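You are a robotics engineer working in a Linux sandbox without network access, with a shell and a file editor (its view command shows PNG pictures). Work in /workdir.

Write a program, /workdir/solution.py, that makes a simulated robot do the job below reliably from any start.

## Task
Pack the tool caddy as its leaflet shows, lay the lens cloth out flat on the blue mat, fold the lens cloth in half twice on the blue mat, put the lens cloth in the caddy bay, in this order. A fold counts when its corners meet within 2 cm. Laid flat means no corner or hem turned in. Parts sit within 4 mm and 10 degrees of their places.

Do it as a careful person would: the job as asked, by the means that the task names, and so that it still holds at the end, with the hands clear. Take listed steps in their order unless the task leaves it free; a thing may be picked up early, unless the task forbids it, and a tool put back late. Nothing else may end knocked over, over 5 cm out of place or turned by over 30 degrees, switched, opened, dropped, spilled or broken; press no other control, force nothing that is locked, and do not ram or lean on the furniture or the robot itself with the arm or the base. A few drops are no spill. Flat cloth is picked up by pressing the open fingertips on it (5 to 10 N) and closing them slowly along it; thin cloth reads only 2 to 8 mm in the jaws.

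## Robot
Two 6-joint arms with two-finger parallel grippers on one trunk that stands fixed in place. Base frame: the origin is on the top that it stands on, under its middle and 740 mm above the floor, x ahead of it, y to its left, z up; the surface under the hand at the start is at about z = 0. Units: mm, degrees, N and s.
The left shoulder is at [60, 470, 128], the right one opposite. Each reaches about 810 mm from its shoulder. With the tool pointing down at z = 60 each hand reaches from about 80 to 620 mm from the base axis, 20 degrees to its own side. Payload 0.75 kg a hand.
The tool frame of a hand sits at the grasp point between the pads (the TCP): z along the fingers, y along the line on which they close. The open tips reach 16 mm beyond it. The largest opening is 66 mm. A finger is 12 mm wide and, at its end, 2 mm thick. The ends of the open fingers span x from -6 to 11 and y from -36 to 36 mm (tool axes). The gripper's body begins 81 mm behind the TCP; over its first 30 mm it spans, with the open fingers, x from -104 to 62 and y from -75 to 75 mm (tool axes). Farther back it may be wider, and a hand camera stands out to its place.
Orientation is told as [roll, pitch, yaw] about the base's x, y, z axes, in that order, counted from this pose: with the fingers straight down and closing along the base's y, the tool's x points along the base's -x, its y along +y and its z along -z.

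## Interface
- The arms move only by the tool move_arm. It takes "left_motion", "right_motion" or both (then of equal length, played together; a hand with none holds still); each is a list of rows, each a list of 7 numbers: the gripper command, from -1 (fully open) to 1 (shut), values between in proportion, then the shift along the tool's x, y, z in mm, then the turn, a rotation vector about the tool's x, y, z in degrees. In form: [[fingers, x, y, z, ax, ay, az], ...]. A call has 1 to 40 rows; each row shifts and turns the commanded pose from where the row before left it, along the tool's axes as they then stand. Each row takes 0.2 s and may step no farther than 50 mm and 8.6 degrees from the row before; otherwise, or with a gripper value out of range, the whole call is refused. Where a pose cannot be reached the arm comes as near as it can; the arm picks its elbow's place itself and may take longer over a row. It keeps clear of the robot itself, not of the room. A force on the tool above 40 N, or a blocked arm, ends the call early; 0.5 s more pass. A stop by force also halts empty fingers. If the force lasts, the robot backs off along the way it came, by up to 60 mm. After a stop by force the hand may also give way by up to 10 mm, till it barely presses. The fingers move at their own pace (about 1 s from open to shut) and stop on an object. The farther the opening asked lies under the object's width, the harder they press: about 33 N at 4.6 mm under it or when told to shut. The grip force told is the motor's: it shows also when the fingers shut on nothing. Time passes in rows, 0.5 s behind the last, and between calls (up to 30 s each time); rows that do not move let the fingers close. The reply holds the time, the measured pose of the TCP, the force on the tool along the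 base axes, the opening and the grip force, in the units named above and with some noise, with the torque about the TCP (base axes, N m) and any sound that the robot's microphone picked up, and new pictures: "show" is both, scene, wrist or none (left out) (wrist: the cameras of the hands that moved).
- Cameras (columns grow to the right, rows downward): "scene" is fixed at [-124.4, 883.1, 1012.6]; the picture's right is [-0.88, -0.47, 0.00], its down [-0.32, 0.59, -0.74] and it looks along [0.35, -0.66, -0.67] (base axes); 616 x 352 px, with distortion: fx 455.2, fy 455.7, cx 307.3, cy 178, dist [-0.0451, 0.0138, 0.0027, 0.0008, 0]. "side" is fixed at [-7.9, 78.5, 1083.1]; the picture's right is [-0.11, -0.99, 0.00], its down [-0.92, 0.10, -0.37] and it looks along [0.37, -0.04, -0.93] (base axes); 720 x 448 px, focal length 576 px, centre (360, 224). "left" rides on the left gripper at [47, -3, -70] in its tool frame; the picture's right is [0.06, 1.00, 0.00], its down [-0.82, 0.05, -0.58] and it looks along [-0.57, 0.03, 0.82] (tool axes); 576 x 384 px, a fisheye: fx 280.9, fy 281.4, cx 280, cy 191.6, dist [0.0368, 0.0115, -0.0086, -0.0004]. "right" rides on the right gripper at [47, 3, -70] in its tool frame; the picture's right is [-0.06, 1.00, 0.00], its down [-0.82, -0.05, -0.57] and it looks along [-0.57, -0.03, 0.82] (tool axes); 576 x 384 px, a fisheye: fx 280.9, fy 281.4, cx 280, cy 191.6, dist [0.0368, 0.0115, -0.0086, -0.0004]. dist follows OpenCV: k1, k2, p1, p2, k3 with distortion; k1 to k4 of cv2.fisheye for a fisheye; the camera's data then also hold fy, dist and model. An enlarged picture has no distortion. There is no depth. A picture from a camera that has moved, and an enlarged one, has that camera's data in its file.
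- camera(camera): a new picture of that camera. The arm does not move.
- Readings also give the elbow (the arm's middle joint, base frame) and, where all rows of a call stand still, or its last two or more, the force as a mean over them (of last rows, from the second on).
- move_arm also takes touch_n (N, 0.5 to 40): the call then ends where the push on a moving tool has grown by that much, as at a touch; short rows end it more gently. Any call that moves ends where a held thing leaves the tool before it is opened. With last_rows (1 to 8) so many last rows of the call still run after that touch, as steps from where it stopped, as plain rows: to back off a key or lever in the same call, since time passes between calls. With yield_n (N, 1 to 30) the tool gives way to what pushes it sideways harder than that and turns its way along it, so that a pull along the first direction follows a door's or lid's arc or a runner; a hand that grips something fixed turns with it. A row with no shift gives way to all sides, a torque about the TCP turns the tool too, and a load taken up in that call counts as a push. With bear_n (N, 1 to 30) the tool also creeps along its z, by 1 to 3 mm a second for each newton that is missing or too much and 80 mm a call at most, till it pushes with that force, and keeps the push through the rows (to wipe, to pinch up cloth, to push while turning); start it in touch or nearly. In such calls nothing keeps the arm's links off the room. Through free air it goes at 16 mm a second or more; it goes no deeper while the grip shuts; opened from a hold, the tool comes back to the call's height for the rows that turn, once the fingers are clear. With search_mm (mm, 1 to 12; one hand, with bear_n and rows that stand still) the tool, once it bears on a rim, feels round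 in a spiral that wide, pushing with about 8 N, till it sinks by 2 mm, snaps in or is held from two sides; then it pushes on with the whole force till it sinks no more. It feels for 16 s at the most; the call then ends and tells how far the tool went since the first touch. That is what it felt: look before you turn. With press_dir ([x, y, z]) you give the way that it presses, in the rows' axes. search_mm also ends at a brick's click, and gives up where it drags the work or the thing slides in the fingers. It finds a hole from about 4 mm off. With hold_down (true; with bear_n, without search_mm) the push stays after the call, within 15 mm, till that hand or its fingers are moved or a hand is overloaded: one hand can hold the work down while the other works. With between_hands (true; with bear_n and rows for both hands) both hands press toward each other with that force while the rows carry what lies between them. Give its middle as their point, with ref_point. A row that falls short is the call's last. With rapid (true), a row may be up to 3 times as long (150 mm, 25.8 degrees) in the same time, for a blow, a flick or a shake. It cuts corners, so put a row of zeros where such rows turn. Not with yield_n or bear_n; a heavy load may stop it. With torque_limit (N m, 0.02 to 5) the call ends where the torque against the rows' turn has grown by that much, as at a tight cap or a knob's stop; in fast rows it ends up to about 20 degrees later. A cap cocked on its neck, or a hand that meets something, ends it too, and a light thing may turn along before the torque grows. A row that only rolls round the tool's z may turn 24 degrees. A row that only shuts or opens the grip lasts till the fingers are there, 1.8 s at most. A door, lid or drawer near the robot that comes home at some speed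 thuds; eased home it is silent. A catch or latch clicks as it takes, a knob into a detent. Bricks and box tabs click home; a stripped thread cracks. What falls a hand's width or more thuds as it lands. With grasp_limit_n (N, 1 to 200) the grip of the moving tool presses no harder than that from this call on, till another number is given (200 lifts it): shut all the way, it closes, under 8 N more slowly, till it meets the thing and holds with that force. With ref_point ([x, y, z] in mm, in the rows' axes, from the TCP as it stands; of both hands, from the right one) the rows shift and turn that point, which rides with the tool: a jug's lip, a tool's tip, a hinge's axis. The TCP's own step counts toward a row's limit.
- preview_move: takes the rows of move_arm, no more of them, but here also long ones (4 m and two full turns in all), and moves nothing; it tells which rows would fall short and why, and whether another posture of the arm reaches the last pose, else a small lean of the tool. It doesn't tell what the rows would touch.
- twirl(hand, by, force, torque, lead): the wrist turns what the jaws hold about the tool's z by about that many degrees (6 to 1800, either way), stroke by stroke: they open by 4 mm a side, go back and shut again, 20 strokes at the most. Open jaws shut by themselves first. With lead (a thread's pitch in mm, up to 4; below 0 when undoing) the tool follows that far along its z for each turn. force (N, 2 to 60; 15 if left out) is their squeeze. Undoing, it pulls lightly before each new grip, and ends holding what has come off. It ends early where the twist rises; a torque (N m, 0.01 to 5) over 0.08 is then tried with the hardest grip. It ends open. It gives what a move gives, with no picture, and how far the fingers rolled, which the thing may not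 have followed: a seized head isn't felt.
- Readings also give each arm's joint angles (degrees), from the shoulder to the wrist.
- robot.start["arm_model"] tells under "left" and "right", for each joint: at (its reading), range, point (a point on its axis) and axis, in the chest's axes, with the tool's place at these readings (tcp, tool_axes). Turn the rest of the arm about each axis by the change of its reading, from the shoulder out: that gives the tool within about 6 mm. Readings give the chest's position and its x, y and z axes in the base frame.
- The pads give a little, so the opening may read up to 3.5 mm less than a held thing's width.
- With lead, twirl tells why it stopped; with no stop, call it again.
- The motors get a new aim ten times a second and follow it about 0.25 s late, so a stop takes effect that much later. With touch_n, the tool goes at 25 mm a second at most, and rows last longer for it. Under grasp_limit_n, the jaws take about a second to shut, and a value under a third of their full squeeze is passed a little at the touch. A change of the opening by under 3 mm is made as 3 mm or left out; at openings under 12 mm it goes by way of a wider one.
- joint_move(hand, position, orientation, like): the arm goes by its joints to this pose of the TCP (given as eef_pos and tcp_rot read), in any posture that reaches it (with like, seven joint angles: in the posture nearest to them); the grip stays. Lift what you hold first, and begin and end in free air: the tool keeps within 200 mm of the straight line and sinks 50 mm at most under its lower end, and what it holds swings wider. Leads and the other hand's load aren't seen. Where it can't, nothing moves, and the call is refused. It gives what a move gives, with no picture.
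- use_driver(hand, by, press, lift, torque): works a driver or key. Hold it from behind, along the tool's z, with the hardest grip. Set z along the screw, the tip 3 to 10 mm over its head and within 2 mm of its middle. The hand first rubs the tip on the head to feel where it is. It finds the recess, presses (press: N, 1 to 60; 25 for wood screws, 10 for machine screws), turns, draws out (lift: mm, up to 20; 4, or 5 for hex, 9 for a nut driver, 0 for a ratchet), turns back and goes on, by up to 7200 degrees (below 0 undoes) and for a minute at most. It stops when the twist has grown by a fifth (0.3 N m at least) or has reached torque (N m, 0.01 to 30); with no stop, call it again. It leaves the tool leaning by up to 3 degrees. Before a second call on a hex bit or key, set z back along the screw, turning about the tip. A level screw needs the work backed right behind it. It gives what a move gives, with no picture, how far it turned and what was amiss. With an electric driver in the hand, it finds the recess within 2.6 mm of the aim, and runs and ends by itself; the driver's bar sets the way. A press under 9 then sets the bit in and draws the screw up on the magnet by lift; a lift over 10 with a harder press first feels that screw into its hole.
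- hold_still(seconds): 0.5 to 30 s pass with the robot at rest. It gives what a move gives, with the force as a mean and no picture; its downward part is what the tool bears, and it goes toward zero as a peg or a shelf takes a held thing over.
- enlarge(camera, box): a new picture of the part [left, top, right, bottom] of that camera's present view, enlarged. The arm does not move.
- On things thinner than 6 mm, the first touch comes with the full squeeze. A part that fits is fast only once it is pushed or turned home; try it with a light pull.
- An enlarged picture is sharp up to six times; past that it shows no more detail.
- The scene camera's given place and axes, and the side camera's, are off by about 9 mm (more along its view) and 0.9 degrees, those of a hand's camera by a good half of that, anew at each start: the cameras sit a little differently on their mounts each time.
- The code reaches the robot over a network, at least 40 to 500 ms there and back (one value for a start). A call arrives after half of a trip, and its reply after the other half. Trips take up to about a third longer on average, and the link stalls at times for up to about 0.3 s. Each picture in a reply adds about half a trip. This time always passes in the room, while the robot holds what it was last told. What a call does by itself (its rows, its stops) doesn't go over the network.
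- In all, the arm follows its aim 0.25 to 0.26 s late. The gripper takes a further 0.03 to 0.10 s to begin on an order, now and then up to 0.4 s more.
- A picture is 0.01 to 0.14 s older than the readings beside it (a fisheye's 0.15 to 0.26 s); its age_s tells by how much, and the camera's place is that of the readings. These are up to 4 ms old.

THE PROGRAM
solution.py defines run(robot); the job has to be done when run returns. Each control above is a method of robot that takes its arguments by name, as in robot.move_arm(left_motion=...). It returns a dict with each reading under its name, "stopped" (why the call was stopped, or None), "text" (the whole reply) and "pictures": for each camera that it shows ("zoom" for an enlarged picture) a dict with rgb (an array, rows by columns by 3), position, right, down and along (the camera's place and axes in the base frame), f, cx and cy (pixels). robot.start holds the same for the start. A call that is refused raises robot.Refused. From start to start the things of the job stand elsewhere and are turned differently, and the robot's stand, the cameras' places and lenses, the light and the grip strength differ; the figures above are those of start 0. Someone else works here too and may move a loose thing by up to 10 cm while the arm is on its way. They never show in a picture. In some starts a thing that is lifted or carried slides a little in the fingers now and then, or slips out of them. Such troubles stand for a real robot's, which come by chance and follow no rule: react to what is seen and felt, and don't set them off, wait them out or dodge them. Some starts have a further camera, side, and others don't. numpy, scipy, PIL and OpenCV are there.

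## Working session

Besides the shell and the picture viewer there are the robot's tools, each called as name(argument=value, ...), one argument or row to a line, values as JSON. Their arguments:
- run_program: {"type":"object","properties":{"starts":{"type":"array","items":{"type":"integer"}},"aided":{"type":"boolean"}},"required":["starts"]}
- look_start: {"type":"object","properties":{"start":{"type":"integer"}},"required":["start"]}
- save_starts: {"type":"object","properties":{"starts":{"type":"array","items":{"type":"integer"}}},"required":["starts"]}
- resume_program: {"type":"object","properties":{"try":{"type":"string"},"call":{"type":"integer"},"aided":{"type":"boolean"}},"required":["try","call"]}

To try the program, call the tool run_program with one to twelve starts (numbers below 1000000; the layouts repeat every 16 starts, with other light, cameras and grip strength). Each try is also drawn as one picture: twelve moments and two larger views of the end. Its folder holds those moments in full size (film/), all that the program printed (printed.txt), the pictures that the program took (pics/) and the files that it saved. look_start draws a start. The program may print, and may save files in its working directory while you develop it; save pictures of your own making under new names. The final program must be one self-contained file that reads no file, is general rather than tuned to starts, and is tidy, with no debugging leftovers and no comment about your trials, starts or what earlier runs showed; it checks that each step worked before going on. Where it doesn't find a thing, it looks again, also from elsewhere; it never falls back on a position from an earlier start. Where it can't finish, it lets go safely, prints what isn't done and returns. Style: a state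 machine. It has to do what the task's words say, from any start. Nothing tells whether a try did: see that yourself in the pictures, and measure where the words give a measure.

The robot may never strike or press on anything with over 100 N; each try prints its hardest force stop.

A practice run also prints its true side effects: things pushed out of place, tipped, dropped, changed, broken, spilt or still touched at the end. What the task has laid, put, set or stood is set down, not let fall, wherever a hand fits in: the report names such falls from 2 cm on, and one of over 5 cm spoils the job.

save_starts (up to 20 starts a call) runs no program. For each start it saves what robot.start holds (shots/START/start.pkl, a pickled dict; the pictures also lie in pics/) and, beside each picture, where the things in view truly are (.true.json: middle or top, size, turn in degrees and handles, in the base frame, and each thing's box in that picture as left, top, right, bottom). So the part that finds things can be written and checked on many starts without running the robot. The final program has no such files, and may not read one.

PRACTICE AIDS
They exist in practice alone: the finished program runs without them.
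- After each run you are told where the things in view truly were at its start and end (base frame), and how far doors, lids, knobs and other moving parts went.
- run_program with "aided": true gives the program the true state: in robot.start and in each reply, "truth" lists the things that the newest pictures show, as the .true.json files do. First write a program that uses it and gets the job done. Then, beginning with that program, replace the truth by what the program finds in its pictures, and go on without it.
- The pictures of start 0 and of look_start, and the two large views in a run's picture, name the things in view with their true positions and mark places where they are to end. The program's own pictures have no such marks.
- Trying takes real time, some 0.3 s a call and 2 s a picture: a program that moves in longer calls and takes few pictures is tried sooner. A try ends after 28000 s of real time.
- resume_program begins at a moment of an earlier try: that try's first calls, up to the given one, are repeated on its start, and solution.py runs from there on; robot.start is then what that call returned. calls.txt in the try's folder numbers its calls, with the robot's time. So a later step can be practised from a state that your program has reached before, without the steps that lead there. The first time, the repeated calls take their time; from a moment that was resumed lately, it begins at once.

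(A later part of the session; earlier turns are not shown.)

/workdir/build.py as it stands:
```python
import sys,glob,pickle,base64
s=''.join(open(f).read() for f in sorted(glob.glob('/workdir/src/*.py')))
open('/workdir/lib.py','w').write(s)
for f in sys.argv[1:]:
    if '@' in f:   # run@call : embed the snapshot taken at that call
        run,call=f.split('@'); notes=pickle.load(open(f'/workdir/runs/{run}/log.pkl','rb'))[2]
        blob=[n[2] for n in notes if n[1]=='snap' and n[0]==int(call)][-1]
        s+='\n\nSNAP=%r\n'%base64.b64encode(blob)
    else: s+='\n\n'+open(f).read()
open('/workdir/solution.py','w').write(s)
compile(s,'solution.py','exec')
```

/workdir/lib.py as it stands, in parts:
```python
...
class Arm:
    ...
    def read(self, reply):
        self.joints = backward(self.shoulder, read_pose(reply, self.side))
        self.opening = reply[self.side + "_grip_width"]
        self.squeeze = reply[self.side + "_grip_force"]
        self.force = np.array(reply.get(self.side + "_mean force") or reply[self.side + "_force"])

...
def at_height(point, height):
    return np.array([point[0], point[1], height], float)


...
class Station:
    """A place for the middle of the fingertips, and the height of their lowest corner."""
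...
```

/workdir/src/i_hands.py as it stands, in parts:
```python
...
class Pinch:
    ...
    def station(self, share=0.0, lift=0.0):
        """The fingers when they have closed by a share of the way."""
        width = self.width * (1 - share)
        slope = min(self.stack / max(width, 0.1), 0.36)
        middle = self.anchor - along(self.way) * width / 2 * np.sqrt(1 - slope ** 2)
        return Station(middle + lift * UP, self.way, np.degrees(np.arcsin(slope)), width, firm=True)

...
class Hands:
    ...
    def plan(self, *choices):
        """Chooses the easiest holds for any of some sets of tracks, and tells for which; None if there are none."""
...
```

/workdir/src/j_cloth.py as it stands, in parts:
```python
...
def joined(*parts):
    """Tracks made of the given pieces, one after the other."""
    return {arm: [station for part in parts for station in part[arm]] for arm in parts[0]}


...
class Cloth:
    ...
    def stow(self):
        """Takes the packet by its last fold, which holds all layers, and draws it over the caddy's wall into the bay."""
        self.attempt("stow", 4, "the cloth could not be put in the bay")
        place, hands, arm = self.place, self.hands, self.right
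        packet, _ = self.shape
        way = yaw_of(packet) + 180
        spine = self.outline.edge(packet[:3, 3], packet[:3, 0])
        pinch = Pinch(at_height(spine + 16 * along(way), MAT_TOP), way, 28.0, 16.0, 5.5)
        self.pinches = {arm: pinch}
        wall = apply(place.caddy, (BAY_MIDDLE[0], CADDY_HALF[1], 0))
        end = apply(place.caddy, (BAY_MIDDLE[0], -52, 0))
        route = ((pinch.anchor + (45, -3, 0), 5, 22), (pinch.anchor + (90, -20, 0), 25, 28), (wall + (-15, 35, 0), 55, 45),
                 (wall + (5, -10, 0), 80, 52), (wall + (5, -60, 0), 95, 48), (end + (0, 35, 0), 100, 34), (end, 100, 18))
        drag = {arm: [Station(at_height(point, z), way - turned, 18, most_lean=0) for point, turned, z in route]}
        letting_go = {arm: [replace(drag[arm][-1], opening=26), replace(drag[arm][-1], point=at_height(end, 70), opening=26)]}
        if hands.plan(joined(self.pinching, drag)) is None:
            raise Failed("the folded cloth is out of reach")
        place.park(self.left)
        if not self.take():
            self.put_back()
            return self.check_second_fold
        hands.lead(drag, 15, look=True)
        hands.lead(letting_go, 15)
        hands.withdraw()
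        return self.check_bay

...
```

```bash
cd /workdir && cat src/g_packing.py && sed -n 1,60p src/d_fixtures.py
```

```text
# ---------------------------------------------------------------- packing

# The leaflet's steps 2 to 4, each as (kind of part, pocket).
LEAFLET_STEPS = (
    (("black spool", "black spool"), ("red spool", "red spool"), ("tip cleaner", "tip cleaner"),
     ("solder spool", "solder spool")),
    (("flux bottle", "flux bottle"), ("battery", "right battery"), ("battery", "left battery"),
     ("multimeter", "multimeter")),
    (("tip pack", "tip pack"), ("solder pump", "solder pump")),
)
POCKET_DEPTH = FOAM_TOP - POCKET_FLOOR
PADS = frame((3.4, 0, 8))


@dataclass(eq=False)
class Part:
    shape: Shape
    pocket: str
    pose: np.ndarray = None     # None while it is not known where the part is
    score: float = 0.0
    packed: bool = False

    @property
    def body(self):
        return self.shape.hull.placed(self.pose)

    def seats(self):
        """The poses in the caddy's axes in which the part sits as the leaflet shows."""
        return [upright(*POCKETS[self.pocket].middle, yaw - 90, POCKET_FLOOR)
                for yaw in np.arange(0, 360, self.shape.period or 20)]


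@dataclass
class Grasp:
    in_hand: np.ndarray         # the part's pose in the tool's axes
    width: float
    opening: float = 0.0        # of the fingers as they come down
    seat: np.ndarray = None
    edges: tuple = ()           # as the hand's camera saw them when the fingers had shut

    def tool(self, pose):
        return pose @ inverse(self.in_hand)

    @property
    def shortfall(self):
        """How far above the pocket's floor the part still is when the fingertips reach the foam."""
        corners = grid((TIP_FAR[0], TIP_NEAR[0]), (0,), (TIP[2],))
        return max(0.0, POCKET_DEPTH + 0.8 - apply(inverse(self.in_hand), corners)[:, 2].min())

    def play(self, *spread):
        """Covariance in the part's axes, from its freedom between the pads in the tool's axes."""
        moves = np.array([step_between(self.in_hand, PADS @ step(0.01 * axis) @ inverse(PADS) @ self.in_hand) / 0.01
                          for axis in np.diag(spread)])
        return moves.T @ moves


def grasps(shape, lean):
    """The ways of holding a part from above with the fingers leaning so."""
    for yaw in np.arange(0, 360, 90 if shape.period else 15):
        width = shape.size[1 if yaw % 180 == 0 else 0]
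        if width < WIDEST - 10:
            point = about_z(yaw) @ (7 * np.sin(np.radians(lean)), 0, shape.grip_height)
            yield Grasp(inverse(fingers_at(point, yaw, lean)), width)


class Packing:
    """The states that put the parts into their pockets, one after the other, with the right hand."""

    SURVEY = (((150, -250), 70, -25), ((310, -350), 25, -20), ((330, -540), -15, -20), ((520, -540), -10, -10),
              ((660, -470), 0, 0), ((500, -360), 15, -10), ((560, -330), 40, -10), ((620, -600), -30, 0),
              ((640, -420), -40, 5), ((420, -450), -60, -15), ((420, -260), 80, -15), ((230, -330), -20, -20),
              ((90, -200), 110, -20), ((220, -600), -60, -25))
    SURE, LIKELY = 0.75, 0.6
    TAPS = np.vstack([np.zeros(3), ring(1.4, 0, 5), ring(2.6, 0, 8)])

    def __init__(self, place, then):
        self.place, self.arm, self.then = place, place.right, then
        self.parts = [Part(SHAPES[kind], pocket) for parts in LEAFLET_STEPS for kind, pocket in parts]
        self.part = self.grasp = None
        self.proud = 0.0
        self.bias = np.eye(4)
        self.spurned = []           # tool poses that did not get a part picked up
        self.tries = Counter()

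    # ------------------------------------------------------------ what is where

    @property
    def loose(self):
        return [part for part in self.parts if not part.packed]

    @property
    def filled(self):
        return [part.pocket for part in self.parts if part.packed]

    def bodies(self, but=None):
        return [part.body for part in self.parts if part.pose is not None and part is not but]

    @property
    def fixed(self):
        return self.place.furniture + [CADDY.placed(self.place.caddy)]

    def confirm(self, picture, part):
        """Checks a loose part against a picture, and forgets its place if it is plainly not there."""
        search = Search(picture, part.shape, self.fixed + self.bodies(part))
        if search.marks(part.pose)[1] < 0.75:
            return False
        found = search.fit(levelled(part.pose), ON_TABLE, reaches=(8, 5, 3, 2, 2))
        if found.score < self.SURE:
            found = max(found, search.near(levelled(part.pose)), key=lambda sighting: sighting.score)
        if found.score > self.LIKELY:
            part.pose, part.score = found.pose, max(part.score, found.score)
        elif found.score < 0.35 or part is self.part:
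            part.pose, part.score = None, 0.0
        return found.score > self.LIKELY

    def discover(self, picture):
        """Looks in a picture for the parts whose place is not sure."""
        low, high = (-40, self.place.right_edge), (770, self.place.right_edge + 570)
        shapes = dict.fromkeys(part.shape for part in self.loose if part.score < self.SURE)
        sightings = [(found, shape) for shape in shapes
                     for found in Search(picture, shape, self.fixed).anywhere(low, high)
                     if found.score > self.LIKELY and found.in_view > 0.7]
        for found, shape in sorted(sightings, key=lambda entry: -entry[0].score):
            middle = apply(found.pose, [shape.middle])
            rivals = [part for part in self.loose if part.pose is not None and part.body.distance(middle)[0] < 6]
            part = min((part for part in self.loose if part.shape is shape), key=lambda part: (part not in rivals, part.score))
            if all(other.score < found.score for other in rivals + [part]):
                for other in rivals:
                    other.pose, other.score = None, 0.0
                part.pose, part.score = found.pose, found.score

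    def observe(self, picture):
        """Brings the loose parts up to date. Tells whether the one in work was seen in its place."""
        seen = [part for part in self.loose if part.pose is not None and self.confirm(picture, part)]
        self.discover(picture)
        return self.part in seen

    def see_caddy(self, picture, pose):
        """Fits the caddy, with the part in work at a pose, and notes how far off the tool was reckoned."""
        solids = self.bodies(self.part) + [self.part.shape.hull.placed(pose)]
        fit = self.place.locator.caddy(picture, self.filled, solids, least=25)
        self.bias = picture.tool @ inverse(self.arm.pose)
        for part in self.parts:
            if part.packed:
                part.pose = self.place.caddy @ part.seats()[0]
        return fit

    def see_held(self, picture):
        """Measures how far the part has slid in the fingers. Tells whether it is still held."""
        grasp = self.grasp
        expected = picture.tool @ grasp.in_hand
        self.see_caddy(picture, expected)
        expected = picture.tool @ grasp.in_hand
        spread = grasp.play(1.0, 0.2, 0.5, 0.2, 3.0, 0.3) + np.diag([0, 0, 8.0, 0, 0, 0]) ** 2
        fits = [fit_edges(picture, lambda eye: grasp.edges, expected, spread, raised(expected, -slide),
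                          (8, 6, 4, 3, 3), Search(picture, self.part.shape).masked) for slide in (0, 3, 6, 9, 13, 18)]
        fit = max(fits, key=lambda fit: fit.share - 0.04 * np.sqrt(abs(fit.change[2])))
        if fit.share > 0.7 and (fit.change[2] < -1.0 or abs(fit.change[2]) > 2.5 or tilt_of(step(fit.change)) > 2.5):
            grasp.in_hand = inverse(picture.tool) @ fit.pose
        return self.holds

    @property
    def holds(self):
        return -5 < self.arm.opening - self.grasp.width < 3

    # ------------------------------------------------------------ planning

    def room_for(self, tool, opening, fixed, bodies):
        return min(hand_gap(raised(tool, height), opening, fixed, bodies) for height in (0, 25))

    def best_opening(self, tool, width, fixed, bodies):
        """Cost and width of the opening that best passes between the part and its neighbours."""
        best = (np.inf, width + 16.0)
        for spare in (8, 6, 4):
            if crowding(spare) < best[0]:
                gap = self.room_for(tool, width + 2 * spare, fixed, bodies)
                best = min(best, (crowding(spare) + crowding(gap), width + 2.0 * spare))
        return best

    def best_seat(self, grasp, twist):
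        """Cost and pose of the easiest way to seat the part with a grasp."""
        fixed, bodies = self.place.furniture, self.bodies(self.part)
        best = (np.inf, None)
        for seat in self.part.seats():
            tool = raised(grasp.tool(self.place.caddy @ seat), grasp.shortfall)
            if self.arm.at_ease(tool) and self.arm.reaches(raised(tool, 70)) and abs(self.arm.twist(tool)) < 160:
                gap = self.room_for(tool, grasp.width + 7, fixed, bodies)
                cost = crowding(gap + 2) + 0.01 * abs(self.arm.twist(tool)) + 0.01 * abs(self.arm.twist(tool) - twist)
                best = min(best, (cost, seat), key=lambda entry: entry[0])
        return best

    def plan(self):
        """The easiest grasp that picks the part up where it is and also seats it."""
        fixed, bodies = self.fixed, self.bodies(self.part)
        best = (np.inf, None)
        for lean in sorted(span(36, 6), key=abs):
            picks = []
            for grasp in grasps(self.part.shape, lean):
                tool = grasp.tool(self.part.pose)
                twist = self.arm.twist(tool)
                cost = abs(lean) / 5 + 0.005 * abs(twist) + 0.02 * min(abs(twist - self.arm.joints[5]), 60)
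                cost += 5 * sum(np.linalg.norm(step_between(tool, other)) < 28 for other in self.spurned)
                if cost < best[0] and self.arm.at_ease(tool) and abs(twist) < 160:
                    tightness, grasp.opening = self.best_opening(tool, grasp.width, fixed, bodies)
                    picks.append((cost + tightness, grasp, twist))
            for cost, grasp, twist in sorted(picks, key=lambda entry: entry[0])[:4]:
                if cost < best[0]:
                    seating, grasp.seat = self.best_seat(grasp, twist)
                    best = min(best, (cost + seating, grasp), key=lambda entry: entry[0])
        return best[1]

    def viewpoint(self):
        """Tool pose a little behind and above the grasp, clear of the part's neighbours."""
        shape, tool = self.part.shape, self.grasp.tool(self.part.pose)
        tops = [body.corners[:, 2].max() + 12 for body in self.bodies() if body.distance(tool[None, :3, 3])[0] < 80]
        height = max(shape.size[2] + 30, *tops) - shape.grip_height
        poses = (self.arm.eased(moved(tool, height * UP + tool[:3, 0] * (1, 1, 0) * back))
                 for back in (8 + shape.size[0] / 6, 0))
        return max(poses, key=lambda pose: min(10, hand_gap(pose, WIDEST, self.place.furniture)))

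    def carrying_path(self, goal):
        """Lowest way on which the held part and the hand clear everything: up, then over to the goal."""
        arm, in_hand, fixed, bodies = self.arm, self.grasp.in_hand, self.fixed, self.bodies(self.part)

        def clear(tool):
            return (clearance(apply(tool @ in_hand, self.part.shape.hull.points), fixed + bodies) > 11
                    and hand_gap(tool, self.grasp.width, fixed, bodies) > 8)

        for height in (45, 62, 75, 105):
            ends = [arm.eased(raised(end, height - (end @ in_hand)[2, 3])) for end in (arm.pose, goal)]
            for close, route in zip(arm.routes(*ends, 12), arm.routes(*ends, 30)):
                if all(map(clear, close)):
                    return arm.through([raised(arm.pose, 12), ends[0], ends[0]], 15) + route
        return arm.through([raised(arm.pose, 12), ends[0], ends[0]], 15) + route

    def over_pocket(self, height):
        """Tool pose that holds the part in line with its pocket, that high above the floor."""
        return inverse(self.bias) @ self.grasp.tool(raised(self.place.caddy @ self.grasp.seat, height))

    @property
    def hover(self):
        return POCKET_DEPTH + 4 + (self.grasp.shortfall > 3)

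    @property
    def offset(self):
        """The held part's place with regard to its seat."""
        return (self.bias @ self.arm.pose @ self.grasp.in_hand - self.place.caddy @ self.grasp.seat)[:3, 3]

    # ------------------------------------------------------------ states

    def survey(self):
        self.attempt("survey", 8, "a part for the caddy cannot be found")
        self.part = None
        self.arm.set_opening(WIDEST)
        for (x, y), yaw, ahead in self.SURVEY:
            self.observe(self.place.view(self.arm, gaze((x, y, 0), 330, yaw, ahead)))
            if all(part.score > self.SURE for part in self.loose):
                break
        return self.choose if all(part.pose is not None for part in self.loose) else self.survey

    def choose(self):
        if not self.loose:
            return self.then
        if any(part.pose is None for part in self.loose):
            return self.survey
        self.part = self.loose[0]
        self.attempt(self.part.pocket, 8, f"the {self.part.pocket} could not be packed")
        self.grasp = self.plan()
        if self.grasp is None:
            raise Failed(f"there is no way to pick up the {self.part.pocket}")
        return self.approach

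    def approach(self):
        """Looks at the part from close above."""
        tool = self.grasp.tool(self.part.pose)
        self.arm.set_opening(max(self.grasp.opening, 50))
        self.place.travel(self.arm, self.viewpoint(), look=True)
        if not self.observe(self.place.look(self.arm)) or any(part.pose is None for part in self.loose):
            return self.choose
        self.grasp = self.plan()
        if self.grasp is None or np.linalg.norm(step_between(tool, self.grasp.tool(self.part.pose))) > 25:
            return self.choose
        return self.take

    def take(self):
        """Brings the fingers down round the part, checks that it is between them, and shuts them."""
        place, arm, part, grasp = self.place, self.arm, self.part, self.grasp
        tool = grasp.tool(part.pose)
        arm.set_opening(grasp.opening)
        over = arm.eased(raised(tool, part.shape.size[2] - part.shape.grip_height + 12))
        if not place.move(arm, arm.eased(raised(tool, arm.pose[2, 3] - tool[2, 3])), over, over, tool, pace=12, look=True):
            return self.back_off
        found = Search(place.look(arm), part.shape).fit(part.pose, ON_TABLE / 4, reaches=(14, 10, 6, 4, 3, 3))
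        if found.score < 0.5:
            return self.back_off
        part.pose = found.pose
        place.settle(arm, grasp.tool(part.pose), across=1.5, along=1.5, angle=2.0, tries=2)
        grasp.in_hand = inverse(arm.pose) @ part.pose
        grasp.in_hand[1, 3] = 0
        place.grip([arm], 0, look=True)
        return self.feel if self.holds else self.back_off

    def feel(self):
        """Measures how the part sits between the shut fingers."""
        grasp, picture = self.grasp, self.place.look(self.arm)
        search = Search(picture, self.part.shape)
        found = search.fit(picture.tool @ grasp.in_hand, grasp.play(1.5, 0.8, 1.0, 0.6, 1.0, 1.2),
                           reaches=(12, 8, 6, 4, 3, 3))
        if found.score > 0.5:
            grasp.in_hand = inverse(picture.tool) @ found.pose
        grasp.edges = search.trace(picture.tool @ grasp.in_hand)
        return self.carry

    def back_off(self):
        """Opens the fingers and lifts them clear."""
        self.spurned.append(self.grasp.tool(self.part.pose))
        self.place.grip([self.arm], self.grasp.opening, 1)
        self.place.move(self.arm, self.arm.eased(raised(self.arm.pose, 70)), pace=15)
        return self.choose

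    def carry(self):
        place, arm = self.place, self.arm
        self.bias = np.eye(4)
        goal = self.over_pocket(0)
        place.follow({arm: self.carrying_path(moved(goal, -20 * goal[:3, 0]))}, look=True)
        return self.align if self.holds and self.see_held(place.look(arm)) else self.release

    def align(self):
        """Holds the part just over its pocket."""
        place, arm = self.place, self.arm
        self.attempt((self.part.pocket, "align"), 6, f"the {self.part.pocket} does not go into its pocket")
        place.move(arm, self.over_pocket(max(self.hover, self.offset[2])), self.over_pocket(self.hover),
                   pace=10, look=True)
        for _ in range(3):
            if not self.holds or not self.see_held(place.look(arm)):
                return self.release
            far_off = np.hypot(*self.offset[:2]) > 2
            place.settle(arm, self.over_pocket(self.hover), across=0.5, along=1.5, angle=0.5, tries=3)
            if not far_off:
                break
        return self.insert

    def insert(self):
        """Lowers the part into its pocket. Where it meets the foam, it is tried again a little aside."""
        place, arm = self.place, self.arm
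        entry = POCKET_DEPTH - np.clip(8 / arm.stiffness, 3.5, 5.5)
        place.move(arm, self.over_pocket(entry), pace=3, free=False)
        for aside in self.TAPS:
            if not self.holds:
                return self.release
            if self.offset[2] < POCKET_DEPTH - 2:
                return self.sink
            over = moved(self.over_pocket(self.hover), aside)
            place.move(arm, raised(arm.pose, self.hover - self.offset[2]), over, over, over,
                       moved(self.over_pocket(entry), aside), pace=3, free=False)
            if not aside.any() and self.has_slid():
                break
        return self.withdraw

    def has_slid(self):
        before = self.grasp.in_hand
        self.see_held(self.place.look(self.arm))
        return self.grasp.in_hand is not before

    def sink(self):
        """Lowers the part until it stands on the pocket's floor, or the fingertips reach the foam."""
        place, arm, grasp = self.place, self.arm, self.grasp
        for beyond in (-0.5, 2.0):
            place.move(arm, raised(arm.pose, grasp.shortfall - beyond - self.offset[2]), pace=3, free=False)
            if not self.holds or self.offset[2] < grasp.shortfall + 2.3:
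                return self.release
        return self.release if self.has_slid() and self.offset[2] < grasp.shortfall + 2.3 else self.withdraw

    def withdraw(self):
        self.place.move(self.arm, raised(self.arm.pose, self.hover + 3 - self.offset[2]), pace=4, free=False)
        return self.align

    def release(self):
        """Lets the part go, and looks from above whether it is in its pocket."""
        place, arm, part, grasp = self.place, self.arm, self.part, self.grasp
        felt_home = self.holds and self.offset[2] < 2.3
        place.grip([arm], grasp.width + 7, 2)
        clear = raised(arm.pose, part.shape.size[2] - part.shape.grip_height + 15)
        place.move(arm, arm.eased(clear), pace=12, free=False)
        arm.set_opening(WIDEST)
        over = self.over_pocket(0)
        back = moved(over, over[:3, 0] * (1, 1, 0) * 30)
        place.move(arm, arm.eased(raised(clear, max(0, 115 - clear[2, 3]))), arm.eased(raised(back, 135 - back[2, 3])),
                   look=True)
        picture = place.look(arm)
        place.calibration.loosen("caddy", (1.0, 1.0, 0.3))
        self.see_caddy(picture, place.caddy @ grasp.seat)
        part.pose = place.caddy @ grasp.seat
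        if not Search(picture, part.shape, self.bodies(part)).seated(part.pose):
            return self.lost
        part.packed = felt_home
        return self.choose if felt_home else self.press_home

    def press_home(self):
        """Feels with the fingertips how high the part's top is, and rubs it home if it stands proud."""
        place, arm, part, grasp = self.place, self.arm, self.part, self.grasp
        width = max(8.0, grasp.width - 14)
        arm.set_opening(width)
        tool = grasp.tool(part.pose)
        tips = apply(tool, np.array([TIP_NEAR, TIP_FAR] * 2) * (1, 0, 1) + grid((0,), (-width / 2, width / 2), (0, 0)))
        top = POCKET_FLOOR + part.shape.top(apply(inverse(part.pose), tips))
        touch = inverse(self.bias) @ raised(tool, top - tips[:, 2].min())
        press = raised(touch, -np.clip(5 / arm.stiffness, 1.5, 4.0))
        place.move(arm, raised(touch, arm.pose[2, 3] - touch[2, 3]), raised(touch, 12), pace=15)
        place.move(arm, raised(press, 1), pace=3, free=False)
        rub = [moved(press, part.pose[:3, :3] @ (x, y, 0)) for x, y in ((5, 0), (-5, 0), (0, 0), (0, 2.5), (0, -2.5), (0, 0))]
        for _ in range(2):
            if arm.pose[2, 3] - touch[2, 3] > 2.0:
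                place.move(arm, *rub, pace=2.5, free=False)
        self.proud = arm.pose[2, 3] - touch[2, 3]
        part.packed = self.proud < 3.0
        place.move(arm, raised(touch, 25), pace=10, free=False)
        return self.choose if part.packed else self.regrip

    def regrip(self):
        """Takes a part that stands proud in its pocket out again."""
        place, arm, grasp = self.place, self.arm, self.grasp
        tool = self.over_pocket(max(grasp.shortfall, min(self.proud, POCKET_DEPTH)))
        place.grip([arm], grasp.width + 8, 1)
        place.move(arm, raised(tool, 15), tool, pace=6, free=False)
        place.grip([arm], 0)
        if not self.holds:
            return self.release
        grasp.in_hand = inverse(self.bias @ arm.pose) @ raised(self.part.pose, self.proud)
        place.move(arm, raised(arm.pose, 25), pace=6, free=False, look=True)
        return self.feel

    def lost(self):
        self.part.pose, self.part.score = None, 0.0
        return self.choose

    def attempt(self, what, most, complaint):
        self.tries[what] += 1
        if self.tries[what] > most:
            raise Failed(complaint)


def crowding(gap):
    """Cost of passing something that closely."""
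    return np.inf if gap < 0.5 else 0.3 * max(0.0, 8 - gap) ** 2


# ---------------------------------------------------------------- caddy, mat and fingers

# The caddy's axes: x from its middle toward the bay, y to the left, z up from the top it stands on.
FOAM_TOP, POCKET_FLOOR, RIM_TOP = 24.2, 12.6, 27.0
CADDY_HALF = np.array([178.0, 106.0])
BAY_MIDDLE, BAY_HALF, BAY_FLOOR = np.array([90.0, 0.0]), np.array([82.0, 100.0]), 7.0
MAT_HALF, MAT_TOP = 155.0, 2.0


@dataclass
class Pocket:
    middle: tuple
    size: tuple             # one number if round
    colour: str = ""

    def __post_init__(self):
        if len(self.size) == 1:
            angles = np.radians(np.arange(0, 360, 9))
            normals = np.c_[np.cos(angles), np.sin(angles)]
            outline = normals * (self.size[0] - 0.2) / 2
        else:
            outline, normals = rectangle((np.array(self.size) - 0.2) / 2, 3.5)
        self.outline = np.c_[outline + self.middle, np.full(len(outline), FOAM_TOP)]
        self.normals = np.c_[normals, np.zeros(len(normals))]

    def holds(self, points, margin):
        offset = np.abs(points[:, :2] - self.middle)
        if len(self.size) == 1:
            return np.hypot(*offset.T) < self.size[0] / 2 - margin
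        return (offset < np.array(self.size) / 2 - margin).all(1)

    def edges(self, eye, blur):
        """The rim, and the foot of the far wall, where the two are farther apart than blur."""
        sight = eye - self.outline
        wall = -(sight * self.normals).sum(1) / sight[:, 2] * (FOAM_TOP - POCKET_FLOOR)
        foot = self.outline - (FOAM_TOP - POCKET_FLOOR) * UP
        exit_points = foot + (eye - foot) * (FOAM_TOP - POCKET_FLOOR) / (eye[2] - POCKET_FLOOR)
        rim_seen = (wall <= 0) | (wall > blur)
        foot_seen = (wall > blur) & self.holds(exit_points, blur / 2)
        tangents = np.cross(UP, self.normals)
        return (np.vstack([self.outline[rim_seen], foot[foot_seen]]),
                np.vstack([tangents[rim_seen], tangents[foot_seen]]))


def rectangle(half, spacing):
    """Points along a rectangle's sides, and the outward normals there."""
    points, normals = [], []
    for axis, sign in itertools.product((0, 1), (-1, 1)):
        reach = half[1 - axis] - 0.6 * spacing
        for along in np.linspace(-reach, reach, int(2 * reach / spacing) + 1):
            points.append(np.roll((sign * half[axis], along), axis))
            normals.append(np.roll((sign, 0.0), axis))
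    return np.array(points), np.array(normals)


def level(points, height):
    return np.c_[np.asarray(points, float)[:, :2], np.full(len(points), float(height))]
```

```bash
cd /workdir && python3 - <<'E'
import re
p='src/i_hands.py'; s=open(p).read()
s=s.replace("slope = min(self.stack / max(width, 0.1), 0.36)","slope = self.stack / max(width, 15.0)")
open(p,'w').write(s)
p='src/j_cloth.py'; s=open(p).read()
s=s.replace("""        if hands.plan(joined(self.pinching, drag)) is None:""","""        if hands.plan(joined(self.pinching, {arm: drag[arm][:-2]})) is None:""")
open(p,'w').write(s)
E
python3 build.py dev/log.py dev/full.py && time python3 dryc.py 1 3 0; grep -h "plan\|why\|FAILED" tmp/dry1.txt tmp/dry3.txt tmp/dry0.txt | cut -c1-200
```

```text
===== 1
{} 239
===== 3
{} 244
===== 0
FAILED the folded cloth is out of reach
{} 198
[2]   plan 0 [('r', -1, 0)]
[10]   plan 0 [('l', -1, 40), ('r', 1, 4)]
[29]   plan 0 [('l', 1, 0), ('r', -1, 16)]
[44]   plan 0 [('l', -1, -20), ('r', 1, -8)]
[59]   plan 0 [('r', -1, 4)]
[2]   plan 0 [('r', -1, 8)]
[10]   plan 0 [('l', -1, 40), ('r', 1, 4)]
[29]   plan 1 [('r', 1, -4), ('l', -1, 12)]
[43]   plan 0 [('l', -1, 0), ('r', -1, 28)]
[58]   plan 0 [('r', -1, 20)]
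[2]   plan 0 [('r', -1, 0)]
[9]   plan 0 [('l', -1, 40), ('r', 1, 8)]
[28]   plan 1 [('r', 1, -8), ('l', -1, 0)]
[42]   plan 0 [('l', -1, 0), ('r', -1, 36)]
[57]   plan None False
[57]   why right 1 -24..-24 room -40..-28 reach reach reach -40..40 -40..40
[57]   why right -1 28..36 32..32 32..40 reach reach -40..40 -40..40 -40..40
[57]   why pts 347,106,2 333,106,2 347,106,47 378,103,22 423,86,28 467,51,45 487,6,52 487,-44,48
[57] FAILED the folded cloth is out of reach
real	0m10.760s
user	0m10.820s
sys	0m0.156s
```

```bash
cd /workdir && python3 - <<'E'
p='src/j_cloth.py'; s=open(p).read()
s=s.replace("""Station(at_height(point, z), way - turned, 18, most_lean=0) for point""","""Station(at_height(point, z), way - turned, 18, most_lean=max(0, 45 - turned / 2))
                      for point""")
open(p,'w').write(s)
E
python3 build.py dev/log.py dev/full.py && time python3 dryc.py 1 3 0; grep -h "plan\|why\|FAILED" tmp/dry0.txt | cut -c1-200; cat dryp.py fake.py | head -70
```

```text
===== 1
{} 239
===== 3
{} 243
===== 0
{} 246
[2]   plan 0 [('r', -1, 0)]
[9]   plan 0 [('l', -1, 40), ('r', 1, 8)]
[28]   plan 1 [('r', 1, -8), ('l', -1, 0)]
[42]   plan 0 [('l', -1, 0), ('r', -1, 36)]
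[57]   plan 0 [('r', -1, 32)]
"""dry run of the packing with the truth in place of vision"""
from fake import *
import fake,os
from pdata import KIND
S.begin=lambda robot:room(fake.begin(robot)); S.Logged.save=lambda s:0
def room(w):
    w.backdrop=[s.placed(w.caddy) for s in (S.LEAFLET,S.WALL)]; w.right_edge=w.caddy[1,3]-470; return w
def observe(p,picture):
    if all(q.pose is None for q in p.parts):
        T=[t for t in p.place.robot.start['truth'] if t['name'] in lay.PARTS]
        for q in p.parts:
            kind=[k for k,v in S.SHAPES.items() if v is q.shape][0]
            t=[t for t in T if KIND.get(t['name'],t['name'])==kind or t['name']=='wire spool' and kind in('red spool','black spool')][0]; T.remove(t)
            q.pose=upright(*t['centre'][:2],t['yaw']); q.score=.9
    return True
S.Packing.observe=observe; S.Packing.holds=True; S.Locator.caddy=lambda *a,**k:None
S.Search.fit=lambda s,e,*a,**k:S.Sighting(e,.9,1)
for s in map(int,sys.argv[1:]):
    print('=====',s); S.LOG['f']=open(f'tmp/dry{s}.txt','w'); S.run(Fake(s))
"""kinematic stand-in for dry runs of solution.py (catches exceptions, checks plans)"""
import pickle,sys,numpy as np,lay
import solution as S
from solution import *
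class Refused(Exception): pass
class Fake:
    Refused=Refused
    def __init__(self,s):
        self.start=pickle.load(open(f'shots/{s}/start.pkl','rb')); self.things=lay.things(s); self.start['truth']=self.things; self.t=0; self.n=0
        self.cmd={a:read_pose(self.start,a) for a in('left','right')}; self.g={'left':-1,'right':-1}
    def reply(self,show=()):
        r=dict(stopped=None,text='',time_s=self.t,truth=self.things,pictures={c:self.start['pictures'][c] for c in show})
        for a,P in self.cmd.items():
            pen=max(0,2-apply(P,TIP)[2]); P=raised(P,pen); k=min(5.0,3.5e5/np.sum((P[:2,3]-(60,470 if a=='left' else -470))**2))
            r[a+'_eef_pos']=P[:3,3].tolist(); r[a+'_tcp_rot']=Rotation.from_matrix(P[:3,:3]@POINTING_DOWN).as_euler('xyz',degrees=True).tolist()
            r[a+'_force']=[0,0,pen*k+3*(pen>0)]; r[a+'_grip_width']=max(1.8,33*(1-self.g[a])); r[a+'_grip_force']=0
        return r
    def move_arm(self,show=None,**k):
        ms={a:k[a+'_motion'] for a in self.cmd if a+'_motion' in k}; self.n+=1
        for a,rows in ms.items():
            assert 0<len(rows)<=40
            for r in rows:
                assert np.linalg.norm(r[1:4])<=50 and np.linalg.norm(r[4:])<=8.6 and abs(r[0])<=1,r
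                self.cmd[a]=self.cmd[a]@step(r[1:]); self.g[a]=r[0]
        self.t+=0.2*len(rows)+0.8; return self.reply(ms if show else ())
    def joint_move(self,hand,position,orientation):
        self.cmd[hand]=frame(position,Rotation.from_euler('xyz',orientation,degrees=True).as_matrix()@POINTING_DOWN); return self.reply()
    def enlarge(self,**k): return self.reply()
def begin(robot):
    Friction.BASE=Friction.BASE*0; Friction.PER_LOAD=Friction.PER_LOAD*0
    w=S.Workplace(robot); w.calibration.state[:]=0; y=[t for t in robot.start['truth'] if t['name']=='blue mat'][0]['top'][1]
    w.calibration.put('mat',upright(370,y)); w.calibration.put('caddy',upright(392,y-280))
    for a in (w.left,w.right): a.lost=False
    return w
real	0m10.875s
user	0m10.939s
sys	0m0.172s
```

```bash
cd /workdir && cat >> dryp.py <<'E'
E
sed -i 's/^S.Search.fit=lambda/S.Search.seated=lambda *a:True; S.Cloth.find=lambda c:None\nS.Search.fit=lambda/' dryp.py && time python3 dryp.py 1 7 2>&1 | tail -8; grep -c . tmp/dry1.txt; grep -A8 Traceback tmp/dry1.txt tmp/dry7.txt | head -30; sed -n 1,22p tmp/dry1.txt | cut -c1-150
```

```text
===== 1
{} 291
===== 7
{} 282
165
[1] survey None  t=4 cpu=0.0
[1] choose black spool at [ 484. -615.    0.] yaw -13 lean 0 open 48 t=4 cpu=0.2
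[2] approach black spool at [ 484. -615.    0.] yaw -13 lean 0 open 48 t=9 cpu=0.2
[3]     settle True [ 0.  0. -0.] [-0. -0.  0.]
[4] take black spool  t=14 cpu=0.0
[4] feel black spool  t=14 cpu=0.0
[5]     caddy None bias [-0. -0. -0.]
[5]     held in_hand [ 0.5 -0.  24. ] [ 0. -0. -1.] open 1.8 off [16.4 11.5 32.4]
[5] carry black spool  t=19 cpu=0.1
[6]     caddy None bias [-0.  0.  0.]
[6]     held in_hand [ 0.5 -0.  24. ] [ 0. -0. -1.] open 1.8 off [-0.  -0.  15.6]
[6]     settle True [-0. -0. -0.] [ 0. -0.  0.]
[6] align black spool off [-0.  -0.  15.6] F [0. 0. 0.] t=21 cpu=0.0
[7] insert black spool off [-0.  -0.   8.1] F [0. 0. 0.] t=23 cpu=0.0
[8] sink black spool off [-0.  -0.   0.5] F [0. 0. 0.] t=25 cpu=0.0
[11]     caddy None bias [ 0.  0. -0.]
[11] release black spool  t=31 cpu=0.0
[11] choose red spool at [ 668. -599.    0.] yaw -8 lean 18 open 48 t=31 cpu=0.6
[12] approach red spool at [ 668. -599.    0.] yaw -8 lean 18 open 48 t=36 cpu=0.6
[13]     settle True [ 0.  0. -0.] [ 0. -0.  0.]
[14] take red spool  t=41 cpu=0.0
[14] feel red spool  t=41 cpu=0.0
real	0m18.235s
user	0m18.000s
sys	0m0.471s
```

```bash
cd /workdir
python3 build.py dev/log.py dev/full.py
```

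```text
(no output)
```

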